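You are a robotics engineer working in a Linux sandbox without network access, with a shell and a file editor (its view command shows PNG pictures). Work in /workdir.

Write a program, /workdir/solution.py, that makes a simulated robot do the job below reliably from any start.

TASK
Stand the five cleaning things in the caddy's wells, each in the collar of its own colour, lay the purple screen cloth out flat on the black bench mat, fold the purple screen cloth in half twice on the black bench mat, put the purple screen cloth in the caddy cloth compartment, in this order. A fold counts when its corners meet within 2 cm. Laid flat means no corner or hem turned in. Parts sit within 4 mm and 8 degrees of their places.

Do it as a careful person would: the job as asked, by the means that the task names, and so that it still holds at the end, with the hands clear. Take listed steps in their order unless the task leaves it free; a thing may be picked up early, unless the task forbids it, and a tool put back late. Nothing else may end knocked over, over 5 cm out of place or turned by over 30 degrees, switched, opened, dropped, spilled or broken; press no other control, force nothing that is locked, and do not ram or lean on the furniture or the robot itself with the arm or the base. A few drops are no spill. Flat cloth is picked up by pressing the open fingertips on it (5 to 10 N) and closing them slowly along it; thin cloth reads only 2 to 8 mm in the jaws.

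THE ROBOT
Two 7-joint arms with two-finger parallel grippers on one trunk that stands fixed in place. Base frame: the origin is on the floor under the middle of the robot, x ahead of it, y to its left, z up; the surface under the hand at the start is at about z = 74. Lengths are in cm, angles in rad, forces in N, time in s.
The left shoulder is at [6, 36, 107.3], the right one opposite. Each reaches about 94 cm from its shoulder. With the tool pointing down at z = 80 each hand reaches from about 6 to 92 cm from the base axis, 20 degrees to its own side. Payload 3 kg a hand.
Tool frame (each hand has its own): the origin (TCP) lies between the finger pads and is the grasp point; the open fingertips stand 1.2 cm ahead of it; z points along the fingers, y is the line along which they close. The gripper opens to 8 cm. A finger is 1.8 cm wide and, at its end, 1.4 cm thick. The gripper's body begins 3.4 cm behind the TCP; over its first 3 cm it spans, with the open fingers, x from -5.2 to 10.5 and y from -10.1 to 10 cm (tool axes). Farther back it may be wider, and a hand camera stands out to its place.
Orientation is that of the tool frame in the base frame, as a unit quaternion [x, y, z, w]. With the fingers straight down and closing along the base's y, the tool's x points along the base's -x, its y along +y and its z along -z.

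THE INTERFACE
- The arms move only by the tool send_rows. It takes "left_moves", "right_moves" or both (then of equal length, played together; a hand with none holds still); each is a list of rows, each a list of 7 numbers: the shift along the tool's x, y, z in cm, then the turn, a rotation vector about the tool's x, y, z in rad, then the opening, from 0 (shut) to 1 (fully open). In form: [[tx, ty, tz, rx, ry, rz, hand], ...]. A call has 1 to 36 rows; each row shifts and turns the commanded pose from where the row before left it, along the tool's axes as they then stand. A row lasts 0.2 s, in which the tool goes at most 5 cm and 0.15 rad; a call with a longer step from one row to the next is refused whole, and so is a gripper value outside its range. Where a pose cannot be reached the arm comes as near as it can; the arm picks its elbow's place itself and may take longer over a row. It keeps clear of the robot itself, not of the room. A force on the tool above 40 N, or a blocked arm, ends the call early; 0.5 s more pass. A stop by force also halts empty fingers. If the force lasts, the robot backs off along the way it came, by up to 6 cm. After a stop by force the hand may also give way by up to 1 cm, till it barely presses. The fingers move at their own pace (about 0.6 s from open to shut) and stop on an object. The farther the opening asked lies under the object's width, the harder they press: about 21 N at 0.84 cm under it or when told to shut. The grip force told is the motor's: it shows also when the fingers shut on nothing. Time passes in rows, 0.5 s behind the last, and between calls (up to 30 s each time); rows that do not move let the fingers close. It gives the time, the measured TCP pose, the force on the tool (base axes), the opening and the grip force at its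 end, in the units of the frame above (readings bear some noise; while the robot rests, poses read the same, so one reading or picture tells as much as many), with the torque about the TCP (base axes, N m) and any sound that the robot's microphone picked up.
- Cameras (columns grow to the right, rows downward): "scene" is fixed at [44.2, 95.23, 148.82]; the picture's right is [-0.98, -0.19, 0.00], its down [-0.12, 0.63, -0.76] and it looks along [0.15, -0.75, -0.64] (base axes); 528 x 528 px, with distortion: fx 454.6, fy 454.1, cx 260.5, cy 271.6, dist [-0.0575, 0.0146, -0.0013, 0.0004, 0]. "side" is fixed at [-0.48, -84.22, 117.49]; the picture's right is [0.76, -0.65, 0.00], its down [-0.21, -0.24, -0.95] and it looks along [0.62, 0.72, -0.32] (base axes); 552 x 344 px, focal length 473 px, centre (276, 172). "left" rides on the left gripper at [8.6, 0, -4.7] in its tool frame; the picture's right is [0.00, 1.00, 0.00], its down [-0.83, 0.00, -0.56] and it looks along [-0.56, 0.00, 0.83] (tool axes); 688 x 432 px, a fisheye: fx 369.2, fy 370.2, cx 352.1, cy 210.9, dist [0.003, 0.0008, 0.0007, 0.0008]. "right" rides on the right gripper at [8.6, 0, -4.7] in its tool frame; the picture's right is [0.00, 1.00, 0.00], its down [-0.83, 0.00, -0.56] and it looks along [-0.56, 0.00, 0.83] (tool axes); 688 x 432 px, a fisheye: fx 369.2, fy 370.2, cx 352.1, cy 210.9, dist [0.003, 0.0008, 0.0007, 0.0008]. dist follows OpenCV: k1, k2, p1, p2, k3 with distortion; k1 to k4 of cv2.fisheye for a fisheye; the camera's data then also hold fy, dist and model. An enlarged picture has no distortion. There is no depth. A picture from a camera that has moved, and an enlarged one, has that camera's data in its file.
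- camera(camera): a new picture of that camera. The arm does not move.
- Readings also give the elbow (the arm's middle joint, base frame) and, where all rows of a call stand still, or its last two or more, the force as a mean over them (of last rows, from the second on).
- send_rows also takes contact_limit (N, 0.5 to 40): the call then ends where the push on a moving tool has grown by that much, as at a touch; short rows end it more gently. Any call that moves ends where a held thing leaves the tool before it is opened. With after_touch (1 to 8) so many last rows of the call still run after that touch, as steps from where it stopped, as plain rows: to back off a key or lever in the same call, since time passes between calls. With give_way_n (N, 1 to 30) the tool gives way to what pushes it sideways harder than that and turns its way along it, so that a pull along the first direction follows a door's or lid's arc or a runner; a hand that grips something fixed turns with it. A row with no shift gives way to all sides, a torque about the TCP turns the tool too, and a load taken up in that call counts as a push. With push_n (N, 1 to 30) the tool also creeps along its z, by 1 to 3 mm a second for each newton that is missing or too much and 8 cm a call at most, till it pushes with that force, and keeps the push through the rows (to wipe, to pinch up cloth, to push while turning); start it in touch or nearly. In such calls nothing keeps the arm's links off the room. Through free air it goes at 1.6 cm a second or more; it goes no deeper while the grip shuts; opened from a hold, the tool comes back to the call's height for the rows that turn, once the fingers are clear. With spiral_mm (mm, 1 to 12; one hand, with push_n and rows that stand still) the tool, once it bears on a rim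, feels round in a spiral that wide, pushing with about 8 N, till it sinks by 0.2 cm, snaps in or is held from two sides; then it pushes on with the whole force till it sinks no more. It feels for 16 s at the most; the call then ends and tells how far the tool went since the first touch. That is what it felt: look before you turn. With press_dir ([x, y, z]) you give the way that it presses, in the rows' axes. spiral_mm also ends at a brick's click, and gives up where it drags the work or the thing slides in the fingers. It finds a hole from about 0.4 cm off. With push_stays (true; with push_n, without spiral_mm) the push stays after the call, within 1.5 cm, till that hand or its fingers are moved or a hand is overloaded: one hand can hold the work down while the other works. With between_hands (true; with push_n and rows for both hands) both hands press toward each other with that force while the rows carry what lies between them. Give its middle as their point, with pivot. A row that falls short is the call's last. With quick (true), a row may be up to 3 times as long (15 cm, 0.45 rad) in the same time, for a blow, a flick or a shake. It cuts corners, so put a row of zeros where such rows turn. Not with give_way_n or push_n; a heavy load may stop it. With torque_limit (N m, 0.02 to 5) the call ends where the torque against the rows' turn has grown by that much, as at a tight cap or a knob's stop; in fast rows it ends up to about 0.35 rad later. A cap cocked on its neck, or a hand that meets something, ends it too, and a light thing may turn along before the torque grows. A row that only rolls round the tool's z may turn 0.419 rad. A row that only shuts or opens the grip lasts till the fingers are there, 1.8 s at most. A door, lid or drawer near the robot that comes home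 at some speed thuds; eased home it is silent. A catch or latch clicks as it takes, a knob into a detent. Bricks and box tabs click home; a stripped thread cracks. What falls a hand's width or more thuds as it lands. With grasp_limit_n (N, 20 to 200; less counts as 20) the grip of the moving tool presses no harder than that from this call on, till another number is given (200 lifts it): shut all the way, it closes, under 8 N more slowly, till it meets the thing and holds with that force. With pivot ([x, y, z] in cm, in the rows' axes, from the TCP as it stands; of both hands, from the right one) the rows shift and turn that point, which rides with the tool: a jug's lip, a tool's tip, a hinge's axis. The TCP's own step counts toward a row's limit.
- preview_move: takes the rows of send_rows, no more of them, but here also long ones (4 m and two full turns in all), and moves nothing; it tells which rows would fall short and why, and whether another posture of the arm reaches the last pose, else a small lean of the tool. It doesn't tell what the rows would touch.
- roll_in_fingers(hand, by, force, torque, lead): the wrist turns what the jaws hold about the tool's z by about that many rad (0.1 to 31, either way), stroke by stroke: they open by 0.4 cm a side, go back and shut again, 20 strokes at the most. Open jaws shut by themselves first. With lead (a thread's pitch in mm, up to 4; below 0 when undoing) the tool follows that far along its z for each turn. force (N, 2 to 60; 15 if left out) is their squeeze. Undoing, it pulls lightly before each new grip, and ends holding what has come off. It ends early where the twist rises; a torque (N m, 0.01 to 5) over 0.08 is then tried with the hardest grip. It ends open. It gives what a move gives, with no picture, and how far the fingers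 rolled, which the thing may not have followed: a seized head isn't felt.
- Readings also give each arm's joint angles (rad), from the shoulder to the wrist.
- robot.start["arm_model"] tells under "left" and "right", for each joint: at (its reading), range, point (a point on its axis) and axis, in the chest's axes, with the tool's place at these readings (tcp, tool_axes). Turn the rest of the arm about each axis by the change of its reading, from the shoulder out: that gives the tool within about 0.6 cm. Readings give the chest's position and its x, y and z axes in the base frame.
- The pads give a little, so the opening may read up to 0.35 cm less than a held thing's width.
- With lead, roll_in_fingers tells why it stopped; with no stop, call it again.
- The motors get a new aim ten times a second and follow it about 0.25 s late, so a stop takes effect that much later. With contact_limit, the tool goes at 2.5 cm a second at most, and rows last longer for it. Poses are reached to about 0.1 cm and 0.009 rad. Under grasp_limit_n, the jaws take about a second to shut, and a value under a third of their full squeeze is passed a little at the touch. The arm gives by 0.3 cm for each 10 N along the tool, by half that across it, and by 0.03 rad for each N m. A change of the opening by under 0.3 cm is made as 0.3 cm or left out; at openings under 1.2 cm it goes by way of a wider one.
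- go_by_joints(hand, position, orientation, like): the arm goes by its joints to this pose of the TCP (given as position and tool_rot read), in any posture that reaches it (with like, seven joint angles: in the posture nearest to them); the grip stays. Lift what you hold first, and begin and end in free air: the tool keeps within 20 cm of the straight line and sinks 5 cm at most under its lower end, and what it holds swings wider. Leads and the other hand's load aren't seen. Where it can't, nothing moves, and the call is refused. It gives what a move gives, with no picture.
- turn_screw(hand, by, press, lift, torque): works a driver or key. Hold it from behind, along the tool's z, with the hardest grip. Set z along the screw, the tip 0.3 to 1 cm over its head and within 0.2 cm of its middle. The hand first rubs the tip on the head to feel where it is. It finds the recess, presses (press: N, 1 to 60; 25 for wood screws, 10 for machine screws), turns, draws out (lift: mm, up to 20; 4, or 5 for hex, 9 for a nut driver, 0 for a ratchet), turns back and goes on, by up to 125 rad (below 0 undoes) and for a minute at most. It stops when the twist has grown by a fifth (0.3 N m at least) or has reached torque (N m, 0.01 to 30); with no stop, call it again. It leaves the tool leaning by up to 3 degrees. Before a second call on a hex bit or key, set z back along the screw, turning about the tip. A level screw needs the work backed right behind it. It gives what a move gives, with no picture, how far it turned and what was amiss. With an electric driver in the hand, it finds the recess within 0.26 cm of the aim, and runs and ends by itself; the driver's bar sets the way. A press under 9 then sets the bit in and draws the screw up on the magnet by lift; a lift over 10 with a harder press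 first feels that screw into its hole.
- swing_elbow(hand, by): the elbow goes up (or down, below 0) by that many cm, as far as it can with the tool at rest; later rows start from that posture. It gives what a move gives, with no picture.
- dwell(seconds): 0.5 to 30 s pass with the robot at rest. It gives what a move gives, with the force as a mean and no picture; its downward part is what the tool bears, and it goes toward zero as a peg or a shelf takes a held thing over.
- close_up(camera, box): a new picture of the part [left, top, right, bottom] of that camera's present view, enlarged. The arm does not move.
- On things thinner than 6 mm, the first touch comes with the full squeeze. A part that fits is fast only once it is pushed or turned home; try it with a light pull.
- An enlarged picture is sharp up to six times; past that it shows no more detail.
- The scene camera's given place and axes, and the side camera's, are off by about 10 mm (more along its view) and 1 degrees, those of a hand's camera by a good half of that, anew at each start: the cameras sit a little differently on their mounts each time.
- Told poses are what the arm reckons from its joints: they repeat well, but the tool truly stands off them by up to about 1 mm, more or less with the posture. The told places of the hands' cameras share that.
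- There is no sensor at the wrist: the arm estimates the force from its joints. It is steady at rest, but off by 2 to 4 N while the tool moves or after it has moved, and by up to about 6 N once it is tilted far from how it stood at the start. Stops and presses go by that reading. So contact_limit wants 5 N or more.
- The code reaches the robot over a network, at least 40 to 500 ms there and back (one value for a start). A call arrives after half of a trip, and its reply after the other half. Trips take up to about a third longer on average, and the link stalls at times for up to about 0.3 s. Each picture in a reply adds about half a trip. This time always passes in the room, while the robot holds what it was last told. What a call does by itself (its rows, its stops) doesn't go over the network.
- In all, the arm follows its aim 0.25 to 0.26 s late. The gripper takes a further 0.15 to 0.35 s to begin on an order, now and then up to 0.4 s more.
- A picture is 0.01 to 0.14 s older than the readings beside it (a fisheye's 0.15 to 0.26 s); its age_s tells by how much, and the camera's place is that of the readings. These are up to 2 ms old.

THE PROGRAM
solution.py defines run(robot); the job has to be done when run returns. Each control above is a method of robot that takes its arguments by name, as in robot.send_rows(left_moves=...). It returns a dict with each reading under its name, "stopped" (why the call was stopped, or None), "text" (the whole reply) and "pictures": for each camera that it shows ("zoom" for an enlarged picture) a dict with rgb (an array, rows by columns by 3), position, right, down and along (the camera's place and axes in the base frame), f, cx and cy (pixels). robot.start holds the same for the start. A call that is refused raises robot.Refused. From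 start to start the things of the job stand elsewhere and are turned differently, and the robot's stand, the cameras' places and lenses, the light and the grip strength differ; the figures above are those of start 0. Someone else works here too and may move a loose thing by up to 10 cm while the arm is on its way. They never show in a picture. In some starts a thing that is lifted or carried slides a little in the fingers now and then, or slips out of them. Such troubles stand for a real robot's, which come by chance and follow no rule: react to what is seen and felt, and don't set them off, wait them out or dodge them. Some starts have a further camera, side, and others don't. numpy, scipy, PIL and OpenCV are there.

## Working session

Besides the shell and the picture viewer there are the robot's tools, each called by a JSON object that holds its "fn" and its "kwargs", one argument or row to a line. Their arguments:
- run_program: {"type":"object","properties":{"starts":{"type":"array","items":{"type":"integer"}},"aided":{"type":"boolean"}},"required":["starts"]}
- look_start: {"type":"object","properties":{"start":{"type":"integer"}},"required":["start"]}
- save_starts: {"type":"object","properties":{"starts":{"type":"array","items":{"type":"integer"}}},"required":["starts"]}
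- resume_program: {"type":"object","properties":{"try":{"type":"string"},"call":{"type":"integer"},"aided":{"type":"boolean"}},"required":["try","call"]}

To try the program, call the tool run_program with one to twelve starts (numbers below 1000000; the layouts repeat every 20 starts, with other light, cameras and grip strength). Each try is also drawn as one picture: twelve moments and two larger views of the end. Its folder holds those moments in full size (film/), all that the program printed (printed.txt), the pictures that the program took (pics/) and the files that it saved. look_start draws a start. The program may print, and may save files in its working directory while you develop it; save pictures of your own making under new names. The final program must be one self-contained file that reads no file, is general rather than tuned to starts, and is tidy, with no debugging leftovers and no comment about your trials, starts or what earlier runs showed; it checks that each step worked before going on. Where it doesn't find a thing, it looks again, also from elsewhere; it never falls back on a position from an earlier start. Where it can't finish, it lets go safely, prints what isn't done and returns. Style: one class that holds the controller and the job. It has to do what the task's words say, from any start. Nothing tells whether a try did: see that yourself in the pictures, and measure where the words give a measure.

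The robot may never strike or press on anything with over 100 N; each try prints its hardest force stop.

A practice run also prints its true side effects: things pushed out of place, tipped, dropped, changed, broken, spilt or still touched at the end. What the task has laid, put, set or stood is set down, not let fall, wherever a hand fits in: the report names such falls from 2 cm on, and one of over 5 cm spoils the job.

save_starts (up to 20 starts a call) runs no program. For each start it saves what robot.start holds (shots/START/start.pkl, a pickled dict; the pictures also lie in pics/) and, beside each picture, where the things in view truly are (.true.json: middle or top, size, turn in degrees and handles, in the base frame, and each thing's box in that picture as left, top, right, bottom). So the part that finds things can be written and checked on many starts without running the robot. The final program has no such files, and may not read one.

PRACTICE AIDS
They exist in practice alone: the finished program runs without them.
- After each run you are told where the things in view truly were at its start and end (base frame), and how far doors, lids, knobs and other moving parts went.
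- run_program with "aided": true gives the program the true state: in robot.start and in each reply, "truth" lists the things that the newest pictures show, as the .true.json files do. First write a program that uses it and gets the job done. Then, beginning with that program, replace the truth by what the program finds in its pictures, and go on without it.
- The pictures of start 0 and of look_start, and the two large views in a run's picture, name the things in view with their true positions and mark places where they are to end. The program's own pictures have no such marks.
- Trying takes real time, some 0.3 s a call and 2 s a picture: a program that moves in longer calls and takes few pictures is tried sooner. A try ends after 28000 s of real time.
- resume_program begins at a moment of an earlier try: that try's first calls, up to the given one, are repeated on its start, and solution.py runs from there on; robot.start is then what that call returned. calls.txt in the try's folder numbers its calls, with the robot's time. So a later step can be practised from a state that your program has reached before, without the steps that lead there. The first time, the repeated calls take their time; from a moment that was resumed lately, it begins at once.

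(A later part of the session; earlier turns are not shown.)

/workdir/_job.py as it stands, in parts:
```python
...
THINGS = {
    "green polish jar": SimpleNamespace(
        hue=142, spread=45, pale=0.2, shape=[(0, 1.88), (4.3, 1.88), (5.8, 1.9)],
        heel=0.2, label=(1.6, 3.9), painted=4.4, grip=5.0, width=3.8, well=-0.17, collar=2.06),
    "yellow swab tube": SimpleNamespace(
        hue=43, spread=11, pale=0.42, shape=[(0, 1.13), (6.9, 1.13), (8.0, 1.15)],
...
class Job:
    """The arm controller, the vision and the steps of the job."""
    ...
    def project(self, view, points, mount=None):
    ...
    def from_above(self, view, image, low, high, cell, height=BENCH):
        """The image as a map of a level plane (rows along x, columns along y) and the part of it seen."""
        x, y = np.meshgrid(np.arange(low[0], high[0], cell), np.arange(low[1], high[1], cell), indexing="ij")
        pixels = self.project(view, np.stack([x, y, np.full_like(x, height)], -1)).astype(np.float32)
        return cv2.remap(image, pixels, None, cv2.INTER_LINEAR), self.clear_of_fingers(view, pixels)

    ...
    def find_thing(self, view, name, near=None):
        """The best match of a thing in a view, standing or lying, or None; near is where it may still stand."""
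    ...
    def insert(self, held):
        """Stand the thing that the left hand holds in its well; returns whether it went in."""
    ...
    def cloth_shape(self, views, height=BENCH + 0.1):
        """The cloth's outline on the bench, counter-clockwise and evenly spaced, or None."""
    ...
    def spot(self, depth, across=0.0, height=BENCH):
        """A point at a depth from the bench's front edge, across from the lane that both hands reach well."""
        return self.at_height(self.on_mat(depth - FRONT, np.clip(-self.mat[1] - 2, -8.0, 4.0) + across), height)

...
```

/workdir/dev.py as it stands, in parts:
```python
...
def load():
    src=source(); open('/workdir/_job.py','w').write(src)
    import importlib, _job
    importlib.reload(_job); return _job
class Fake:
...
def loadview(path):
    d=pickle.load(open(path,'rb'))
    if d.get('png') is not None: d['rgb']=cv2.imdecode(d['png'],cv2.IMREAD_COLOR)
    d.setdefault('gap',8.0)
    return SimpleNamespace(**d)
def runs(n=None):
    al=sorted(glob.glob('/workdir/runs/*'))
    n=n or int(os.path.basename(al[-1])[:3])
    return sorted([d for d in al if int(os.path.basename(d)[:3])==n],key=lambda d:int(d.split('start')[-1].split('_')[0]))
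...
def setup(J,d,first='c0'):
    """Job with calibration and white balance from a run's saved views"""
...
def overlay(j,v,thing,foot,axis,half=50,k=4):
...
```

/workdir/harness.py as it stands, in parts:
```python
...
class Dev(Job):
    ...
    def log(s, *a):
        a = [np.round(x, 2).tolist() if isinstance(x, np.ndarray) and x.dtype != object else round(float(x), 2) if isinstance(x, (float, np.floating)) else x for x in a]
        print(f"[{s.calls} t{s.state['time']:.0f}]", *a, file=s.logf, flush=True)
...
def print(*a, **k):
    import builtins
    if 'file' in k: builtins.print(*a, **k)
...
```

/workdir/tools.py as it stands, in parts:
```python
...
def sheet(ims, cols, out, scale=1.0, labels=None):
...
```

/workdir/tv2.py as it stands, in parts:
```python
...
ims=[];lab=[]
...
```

```bash
cd /workdir && grep -h "BOX" runs/04[78]_*/log.txt runs/051_*/log.txt | grep -E "open (0\.9|1\.0)" | sed 's/\[[0-9]* t[0-9]*\] //' | cut -c1-170 | sort -t'|' -k2 | uniq | head -70; python3 -c "
import pickle
s=pickle.load(open('shots/0/start.pkl','rb'))
for h in ('left','right'): print(s['arm_model'][h]['range'])"
```

```text
BOX 0 at [65.0, 6.0] size [33.4, 30.6] fill 0.9 gaps [0.5, 0.0, 0.3, 0.9] | open 0.92 top 74.8 d [29.8, 29.8, 30.1, 30.7, 40.7, 44.4] z 74.6
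BOX 1 at [50.1, -4.5] size [32.3, 31.7] fill 0.93 gaps [0.3, 0.5, 0.0, 0.6] | open 0.95 top 76.1 d [27.5, 29.9, 31.1, 31.5, 41.1, 43.6] z 74.1
BOX 1 at [50.5, -7.2] size [32.7, 31.6] fill 0.95 gaps [0.7, 0.4, 0.1, 0.6] | open 0.96 top 74.8 d [30.5, 30.7, 30.8, 31.2, 42.6, 44.5] z 74.8
BOX 1 at [67.0, -0.1] size [32.6, 31.1] fill 0.95 gaps [0.7, 0.7, 0.5, 0.5] | open 0.96 top 75.0 d [29.8, 30.2, 30.8, 31.3, 42.8, 43.6] z 74.7
BOX 1 at [50.5, -7.2] size [32.8, 31.6] fill 0.95 gaps [0.8, 0.4, 0.1, 0.7] | open 0.96 top 75.1 d [30.3, 30.7, 30.8, 30.9, 42.2, 44.5] z 75.1
BOX 1 at [61.8, 0.1] size [32.1, 32.6] fill 0.93 gaps [1.1, 0.1, 0.6, 0.7] | open 0.97 top 75.0 d [29.0, 31.1, 31.2, 31.2, 42.0, 44.6] z 74.1
BOX 1 at [61.7, -0.1] size [31.9, 32.4] fill 0.94 gaps [1.0, 0.1, 0.6, 0.7] | open 0.97 top 75.0 d [29.2, 31.1, 31.2, 31.2, 42.1, 44.6] z 74.1
BOX 0 at [62.5, 2.1] size [32.8, 31.9] fill 0.95 gaps [1.4, 0.3, 0.4, 1.0] | open 0.97 top 75.0 d [29.6, 29.9, 30.5, 31.0, 40.8, 44.6] z 75.0
BOX 1 at [65.7, 0.8] size [32.4, 31.8] fill 0.96 gaps [0.8, 0.5, 0.4, 0.0] | open 0.97 top 75.0 d [29.9, 31.2, 31.2, 31.6, 43.5, 44.1] z 74.5
BOX 1 at [65.8, 0.7] size [32.4, 31.9] fill 0.96 gaps [0.7, 0.5, 0.5, 0.0] | open 0.97 top 75.0 d [29.9, 31.2, 31.2, 31.6, 43.5, 44.1] z 74.5
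BOX 1 at [62.4, -0.1] size [32.8, 31.6] fill 0.95 gaps [0.4, 0.6, 0.1, 0.7] | open 0.97 top 75.5 d [29.9, 30.2, 30.5, 31.7, 42.2, 44.2] z 75.5
BOX 1 at [62.4, -0.1] size [32.8, 31.7] fill 0.95 gaps [0.5, 0.6, 0.2, 0.8] | open 0.97 top 75.6 d [29.7, 30.0, 30.5, 31.7, 41.9, 44.2] z 75.6
BOX 1 at [55.7, -3.2] size [32.4, 32.0] fill 0.96 gaps [0.7, 0.4, 0.3, 0.2] | open 0.98 top 74.8 d [30.7, 31.2, 31.3, 31.3, 43.5, 44.6] z 74.7
BOX 1 at [67.0, 3.1] size [32.4, 31.5] fill 0.96 gaps [0.5, 0.3, 0.5, 0.2] | open 0.98 top 75.0 d [30.5, 30.8, 31.0, 31.2, 43.2, 44.1] z 74.5
BOX 1 at [55.7, -3.1] size [32.3, 32.0] fill 0.97 gaps [0.9, 0.5, 0.3, 0.2] | open 0.98 top 75.4 d [30.2, 31.3, 31.3, 31.4, 43.5, 44.4] z 74.7
BOX 1 at [55.7, -3.2] size [32.3, 31.9] fill 0.96 gaps [0.7, 0.5, 0.3, 0.3] | open 0.98 top 75.4 d [30.2, 31.3, 31.3, 31.4, 43.5, 44.4] z 74.7
BOX 1 at [62.4, 2.2] size [32.4, 32.4] fill 0.96 gaps [0.8, 0.3, 0.4, 0.6] | open 0.98 top 75.5 d [30.2, 30.5, 31.3, 31.6, 42.7, 44.7] z 75.5
BOX 1 at [62.4, 2.0] size [32.7, 31.8] fill 0.96 gaps [0.8, 0.3, 0.4, 0.8] | open 0.98 top 75.5 d [30.3, 30.6, 30.7, 31.4, 42.3, 44.6] z 75.5
BOX 1 at [56.6, 0.4] size [32.6, 32.1] fill 0.97 gaps [0.6, 0.3, 0.4, 0.1] | open 0.99 top 74.5 d [31.0, 31.2, 31.4, 31.8, 43.9, 44.8] z 74.4
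BOX 1 at [67.1, 2.8] size [32.2, 32.2] fill 0.95 gaps [0.4, 0.3, 0.6, 0.5] | open 0.99 top 74.7 d [30.8, 30.9, 31.2, 31.5, 43.5, 44.4] z 74.4
BOX 1 at [67.1, 2.8] size [32.2, 32.1] fill 0.96 gaps [0.4, 0.2, 0.6, 0.4] | open 0.99 top 74.7 d [30.8, 31.1, 31.2, 31.5, 43.6, 44.6] z 74.4
BOX 1 at [65.9, 0.2] size [32.6, 31.6] fill 0.96 gaps [0.4, 0.2, 0.5, 0.0] | open 0.99 top 74.8 d [30.8, 30.9, 31.2, 31.6, 43.5, 44.6] z 74.8
BOX 1 at [60.2, -3.6] size [32.4, 31.7] fill 0.97 gaps [0.3, 0.5, 0.6, 0.2] | open 0.99 top 74.9 d [30.8, 30.8, 31.1, 31.4, 43.5, 44.3] z 74.8
BOX 1 at [60.7, -4.1] size [32.9, 32.0] fill 0.96 gaps [0.3, 0.7, 0.1, 0.3] | open 0.99 top 74.9 d [30.8, 30.9, 31.1, 31.4, 43.9, 44.0] z 74.9
BOX 1 at [66.2, 3.4] size [32.3, 31.7] fill 0.96 gaps [0.6, 0.5, 0.4, 0.1] | open 0.99 top 75.0 d [29.9, 31.2, 31.3, 31.4, 43.4, 44.2] z 74.6
BOX 1 at [60.8, -5.7] size [32.3, 32.0] fill 0.96 gaps [1.0, 0.7, 0.1, 0.4] | open 0.99 top 75.0 d [30.4, 30.5, 31.4, 31.7, 43.1, 44.5] z 74.1
BOX 1 at [60.9, -5.7] size [32.4, 32.1] fill 0.96 gaps [0.9, 0.6, 0.2, 0.5] | open 0.99 top 75.0 d [30.4, 30.8, 31.5, 31.7, 43.5, 44.5] z 74.1
BOX 0 at [56.9, -1.8] size [32.1, 31.9] fill 0.97 gaps [1.3, 0.2, 0.4, 1.2] | open 0.99 top 75.1 d [29.9, 29.9, 30.2, 30.2, 40.6, 44.3] z 75.1
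BOX 1 at [56.7, -1.9] size [32.1, 31.9] fill 0.97 gaps [0.8, 0.1, 0.2, 0.6] | open 0.99 top 75.2 d [30.5, 30.7, 30.8, 30.9, 42.6, 44.3] z 75.2
BOX 1 at [65.0, -1.1] size [32.6, 31.8] fill 0.97 gaps [0.3, 0.7, 0.4, 0.3] | open 0.99 top 75.2 d [30.6, 30.8, 31.0, 31.7, 43.4, 44.4] z 75.2
BOX 1 at [55.8, -0.9] size [32.8, 32.1] fill 0.97 gaps [0.7, 0.7, 0.4, 0.5] | open 1.0 top 74.5 d [30.8, 31.3, 31.3, 31.5, 43.9, 44.5] z 74.5
BOX 1 at [55.3, -5.8] size [32.3, 32.1] fill 0.96 gaps [0.3, 0.6, 0.5, 0.3] | open 1.0 top 74.7 d [30.8, 31.0, 31.0, 31.5, 43.9, 44.0] z 74.7
BOX 1 at [54.8, -4.1] size [32.4, 32.1] fill 0.98 gaps [0.5, 0.5, 0.6, 0.5] | open 1.0 top 74.7 d [31.0, 31.2, 31.3, 31.3, 44.1, 44.3] z 74.6
BOX 1 at [55.1, -1.7] size [32.3, 32.0] fill 0.97 gaps [0.2, 0.6, 0.5, 0.1] | open 1.0 top 74.8 d [30.9, 31.0, 31.4, 31.6, 44.1, 44.2] z 74.8
BOX 1 at [59.8, -2.6] size [32.3, 32.1] fill 0.97 gaps [0.4, 0.9, 0.5, 0.1] | open 1.0 top 74.8 d [30.9, 31.1, 31.3, 31.7, 43.8, 44.6] z 74.8
BOX 1 at [59.8, -2.7] size [32.2, 32.2] fill 0.97 gaps [0.3, 0.8, 0.6, 0.1] | open 1.0 top 74.8 d [30.9, 31.1, 31.3, 31.7, 43.8, 44.6] z 74.8
BOX 1 at [66.0, 3.2] size [32.8, 32.0] fill 0.96 gaps [0.4, 0.7, 0.6, 0.1] | open 1.0 top 74.8 d [31.0, 31.0, 31.4, 31.4, 44.1, 44.2] z 74.6
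BOX 1 at [60.1, -2.8] size [32.3, 32.3] fill 0.97 gaps [0.7, 0.7, 0.5, 0.2] | open 1.0 top 75.0 d [30.7, 31.2, 31.4, 31.4, 43.8, 44.3] z 75.0
[[-2.86234, 2.86234], [-1.72788, 1.72788], [-2.86234, 2.86234], [0.10472, 3.03687], [-2.86234, 2.86234], [-0.57596, 3.12414], [-3.64774, 2.07694]]
[[-2.86234, 2.86234], [-1.72788, 1.72788], [-2.86234, 2.86234], [0.10472, 3.03687], [-2.86234, 2.86234], [-0.57596, 3.12414], [-3.64774, 2.07694]]
```

```bash
cd /workdir && python3 tv2.py 51 'LAY done>>DRAW_BACK|did not lie open' - 20 5 25 2>&1 | tail -3; cat > /tmp/a.py <<'E'
import sys; sys.path.insert(0,'/workdir')
from dev import *
import re
from tools import sheet
J=load(); ims=[];lab=[]
for d in runs(51):
    fs={int(re.match(r'v(\d+)',os.path.basename(f)).group(1)):f for f in glob.glob(d+'/v[0-9]*.pkl')}
    for l in open(d+'/log.txt'):
        if 'LAY done' in l:
            c0=int(l[1:].split()[0]); cs=[c for c in fs if c>c0]
            if not cs: continue
            v=loadview(fs[min(cs)]); j=J.Job(Fake(0)); j.mount,j.mat,j.balance=v.mount,v.mat,v.balance
            sh=j.cloth_shape([v])
            c=j.spot(17)[:2]
            im,seen=j.from_above(v,v.rgb,c-25,c+25,1/5,74.1); ims.append(np.ascontiguousarray(im[::-1,::-1])); lab.append(d[-2:]+' %d'%c0)
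            if sh:
                P=sh.points; far=[P[np.argmax(P@[1,s])]-j.spot(0)[:2] for s in (1,-1)]
                print(lab[-1],round(sh.area),np.round(far,1).tolist())
sheet(ims,6,'/workdir/v/a.png',1.0,lab)
E
python3 /tmp/a.py
```

```text
23 222 752 [[23.7, 15.1], [23.6, -15.5]]
23 327 703 [[18.9, 18.6], [25.7, -10.8]]
23 369 434 [[12.0, 17.4], [17.6, -5.4]]
23 408 436 [[14.6, 13.2], [10.4, -14.1]]
25 225 714 [[23.2, 14.1], [21.2, -17.0]]
25 372 627 [[23.8, 15.8], [22.7, -10.7]]
25 408 755 [[23.6, 15.0], [23.5, -15.9]]
28 220 741 [[23.5, 15.4], [23.7, -15.5]]
29 300 702 [[24.0, 13.0], [23.3, -14.8]]
29 401 773 [[26.5, 12.9], [23.2, -16.8]]
31 229 685 [[22.7, 13.4], [20.2, -17.7]]
33 215 754 [[23.3, 16.1], [23.3, -15.4]]
33 370 621 [[23.3, 15.4], [24.5, -8.2]]
36 218 753 [[23.3, 15.9], [23.6, -15.5]]
36 258 758 [[23.6, 15.6], [23.3, -16.1]]
37 223 558 [[23.6, 15.0], [23.8, -4.8]]
39 217 750 [[23.5, 16.1], [23.5, -14.7]]
39 330 319 [[22.5, 19.2], [-0.3, -9.6]]
```

View /workdir/v/a.png

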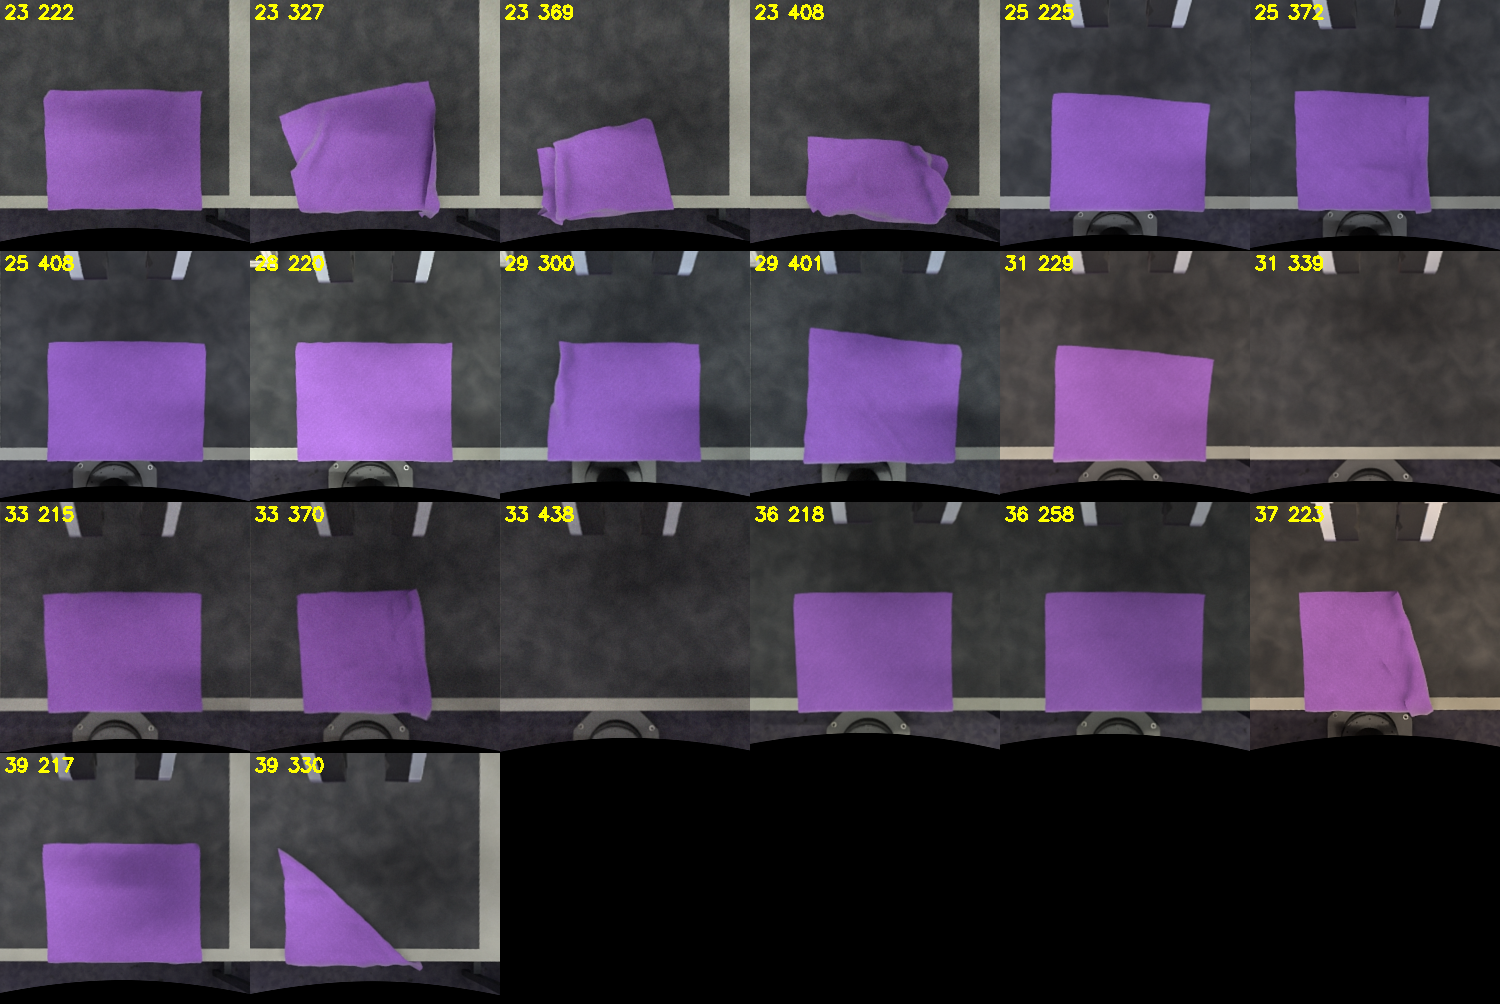

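```bash
cd /workdir && cat > /tmp/a.py <<'E'
import sys; sys.path.insert(0,'/workdir')
from dev import *
import re
J=load()
for d in runs(51):
    fs={int(re.match(r'v(\d+)',os.path.basename(f)).group(1)):f for f in glob.glob(d+'/v[0-9]*.pkl')}
    for l in open(d+'/log.txt'):
        if 'DRAW_BACK done' in l:
            c0=int(l[1:].split()[0]); out=[]
            for c in (max(c for c in fs if c<c0),min(c for c in fs if c>c0)):
                v=loadview(fs[c]); j=J.Job(Fake(0)); j.mount,j.mat,j.balance=v.mount,v.mat,v.balance
                P=j.cloth_shape([v]).points
                out.append(np.round([P[np.argmax(P@[a,s])]-j.spot(0)[:2] for a,s in ((1,1),(1,-1),(-1,1),(-1,-1))],1).tolist())
            print(d[-2:],c0,out[0][:2],'->',out[1])
ims=[]
for s,c,name in ((21,57,'yellow swab tube'),(32,57,'yellow swab tube'),(34,126,'orange dust blower')):
    d=f'/workdir/runs/051_start{s}'; v=loadview(f'{d}/v{c:03d}_left.pkl'); j=setup(J,d)
    f=j.find_thing(v,name); t=[t for t in v.state['truth'] if name in t['name']][0]
    print(s,f,t); ims.append(overlay(j,v,J.THINGS[name],f.foot,f.axis,70))
Image.fromarray(np.hstack(ims)).save('/workdir/v/a.png')
E
python3 /tmp/a.py
```

```text
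23 234 [[23.7, 15.1], [23.6, -15.5]] -> [[35.6, 15.7], [36.0, -15.4], [4.1, 15.4], [4.3, -15.3]]
23 339 [[18.9, 18.6], [25.7, -10.8]] -> [[34.3, 19.0], [33.0, -11.1], [3.7, 17.2], [3.3, -12.7]]
25 237 [[23.2, 14.1], [21.2, -17.0]] -> [[35.7, 14.1], [34.0, -16.8], [4.3, 15.6], [3.1, -15.5]]
25 383 [[23.8, 15.8], [22.7, -10.7]] -> [[35.5, 15.7], [35.4, -10.8], [4.2, 14.8], [3.9, -12.7]]
25 419 [[23.6, 15.0], [23.5, -15.9]] -> [[35.9, 14.9], [32.9, -16.3], [4.9, 18.1], [1.9, -12.9]]
28 231 [[23.5, 15.4], [23.7, -15.5]] -> [[35.1, 15.4], [34.4, -15.6], [3.6, 16.5], [2.9, -14.5]]
29 311 [[24.0, 13.0], [23.3, -14.8]] -> [[35.8, 13.0], [33.9, -14.8], [4.0, 16.8], [2.9, -14.1]]
29 413 [[26.5, 12.9], [23.2, -16.8]] -> [[35.9, 13.0], [34.1, -17.4], [4.6, 13.2], [3.2, -17.2]]
31 241 [[22.7, 13.4], [20.2, -17.7]] -> [[35.5, 13.2], [34.0, -17.6], [4.1, 14.7], [2.8, -16.1]]
33 227 [[23.3, 16.1], [23.3, -15.4]] -> [[36.1, 16.2], [34.6, -15.2], [4.3, 17.0], [3.1, -14.0]]
33 381 [[23.3, 15.4], [24.5, -8.2]] -> [[34.5, 15.2], [35.1, -8.9], [3.0, 14.9], [3.2, -11.5]]
36 229 [[23.3, 15.9], [23.6, -15.5]] -> [[33.5, 15.8], [35.9, -15.4], [2.4, 14.0], [4.4, -16.6]]
36 270 [[23.6, 15.6], [23.3, -16.1]] -> [[33.6, 15.8], [36.0, -15.8], [2.9, 14.0], [4.5, -16.8]]
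39 229 [[23.5, 16.1], [23.5, -14.7]] -> [[35.2, 16.1], [34.3, -14.8], [3.8, 16.9], [2.9, -14.1]]
21 namespace(foot=array([54.68454763, 13.9073938 , 75.13      ]), axis=array([ 0.89275615, -0.45052552,  0.00363634]), standing=False, score=np.float64(0.9274806151023278)) {'name': 'yellow swab tube', 'centre': [58.3, 12.0, 75.2], 'size': [2.3, 2.3, 8.0], 'yaw': 63.0, 'tilt': 90, 'foot_top_z': [73.7, 76.6]}
32 namespace(foot=array([52.43254249, 13.46476651, 75.13      ]), axis=array([-0.94797194,  0.31833313,  0.00363634]), standing=False, score=np.float64(0.7398097056608934)) {'name': 'yellow swab tube', 'centre': [48.5, 14.8, 75.1], 'size': [2.3, 2.3, 8.0], 'yaw': -109.0, 'tilt': 90, 'foot_top_z': [73.8, 76.5]}
34 namespace(foot=array([54.06498954, 23.49307918, 75.32      ]), axis=array([-0.97858057,  0.19461461,  0.06712102]), standing=False, score=np.float64(0.9956380128860474)) {'name': 'orange dust blower', 'centre': [48.8, 24.5, 75.7], 'size': [3.4, 3.4, 10.4], 'yaw': 88.0, 'tilt': 86, 'foot_top_z': [73.0, 78.4]}
```

View /workdir/v/a.png

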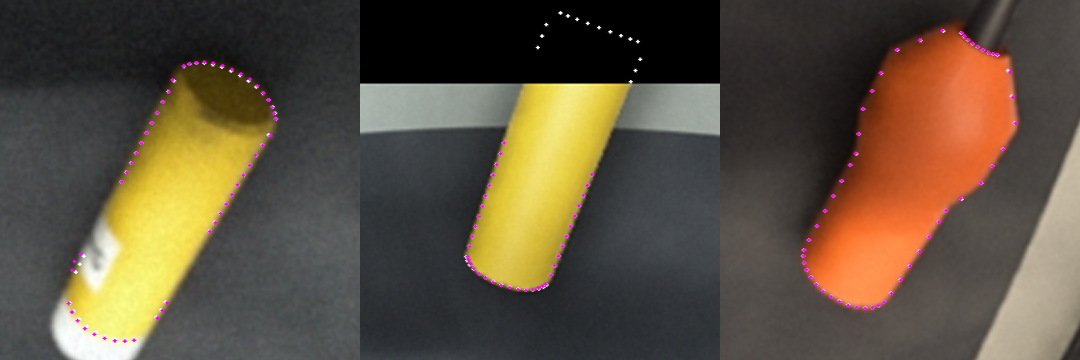

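```bash
cd /workdir && cat > /tmp/a.py <<'E'
import sys; sys.path.insert(0,'/workdir')
from dev import *
import re
from tools import sheet
J=load(); ims=[]
for s in (28,36):
    d=f'/workdir/runs/051_start{s}'
    fs={int(re.match(r'v(\d+)',os.path.basename(f)).group(1)):f for f in glob.glob(d+'/v[0-9]*.pkl')}
    done=set()
    for l in open(d+'/log.txt'):
        if 'PICK' in l and l.split()[4] not in done:
            c0=int(l[1:].split()[0]); v=loadview(fs[sorted(c for c in fs if c<c0)[-2]]); j=setup(J,d); done.add(l.split()[4])
            t=[t for t in v.state['truth'] if t['name'].startswith(l.split()[4]) and t['name'] in J.THINGS][0]
            u=j.project(v,np.array(t['centre'])); k=1.5
            ims.append(cv2.warpAffine(v.rgb,np.array([[k,0,150-u[0]*k],[0,k,150-u[1]*k]]),(300,300),flags=cv2.INTER_CUBIC))
sheet(ims,5,'/workdir/v/a.png',1.0,['']*10)
E
python3 /tmp/a.py
```

```text
(no output)
```

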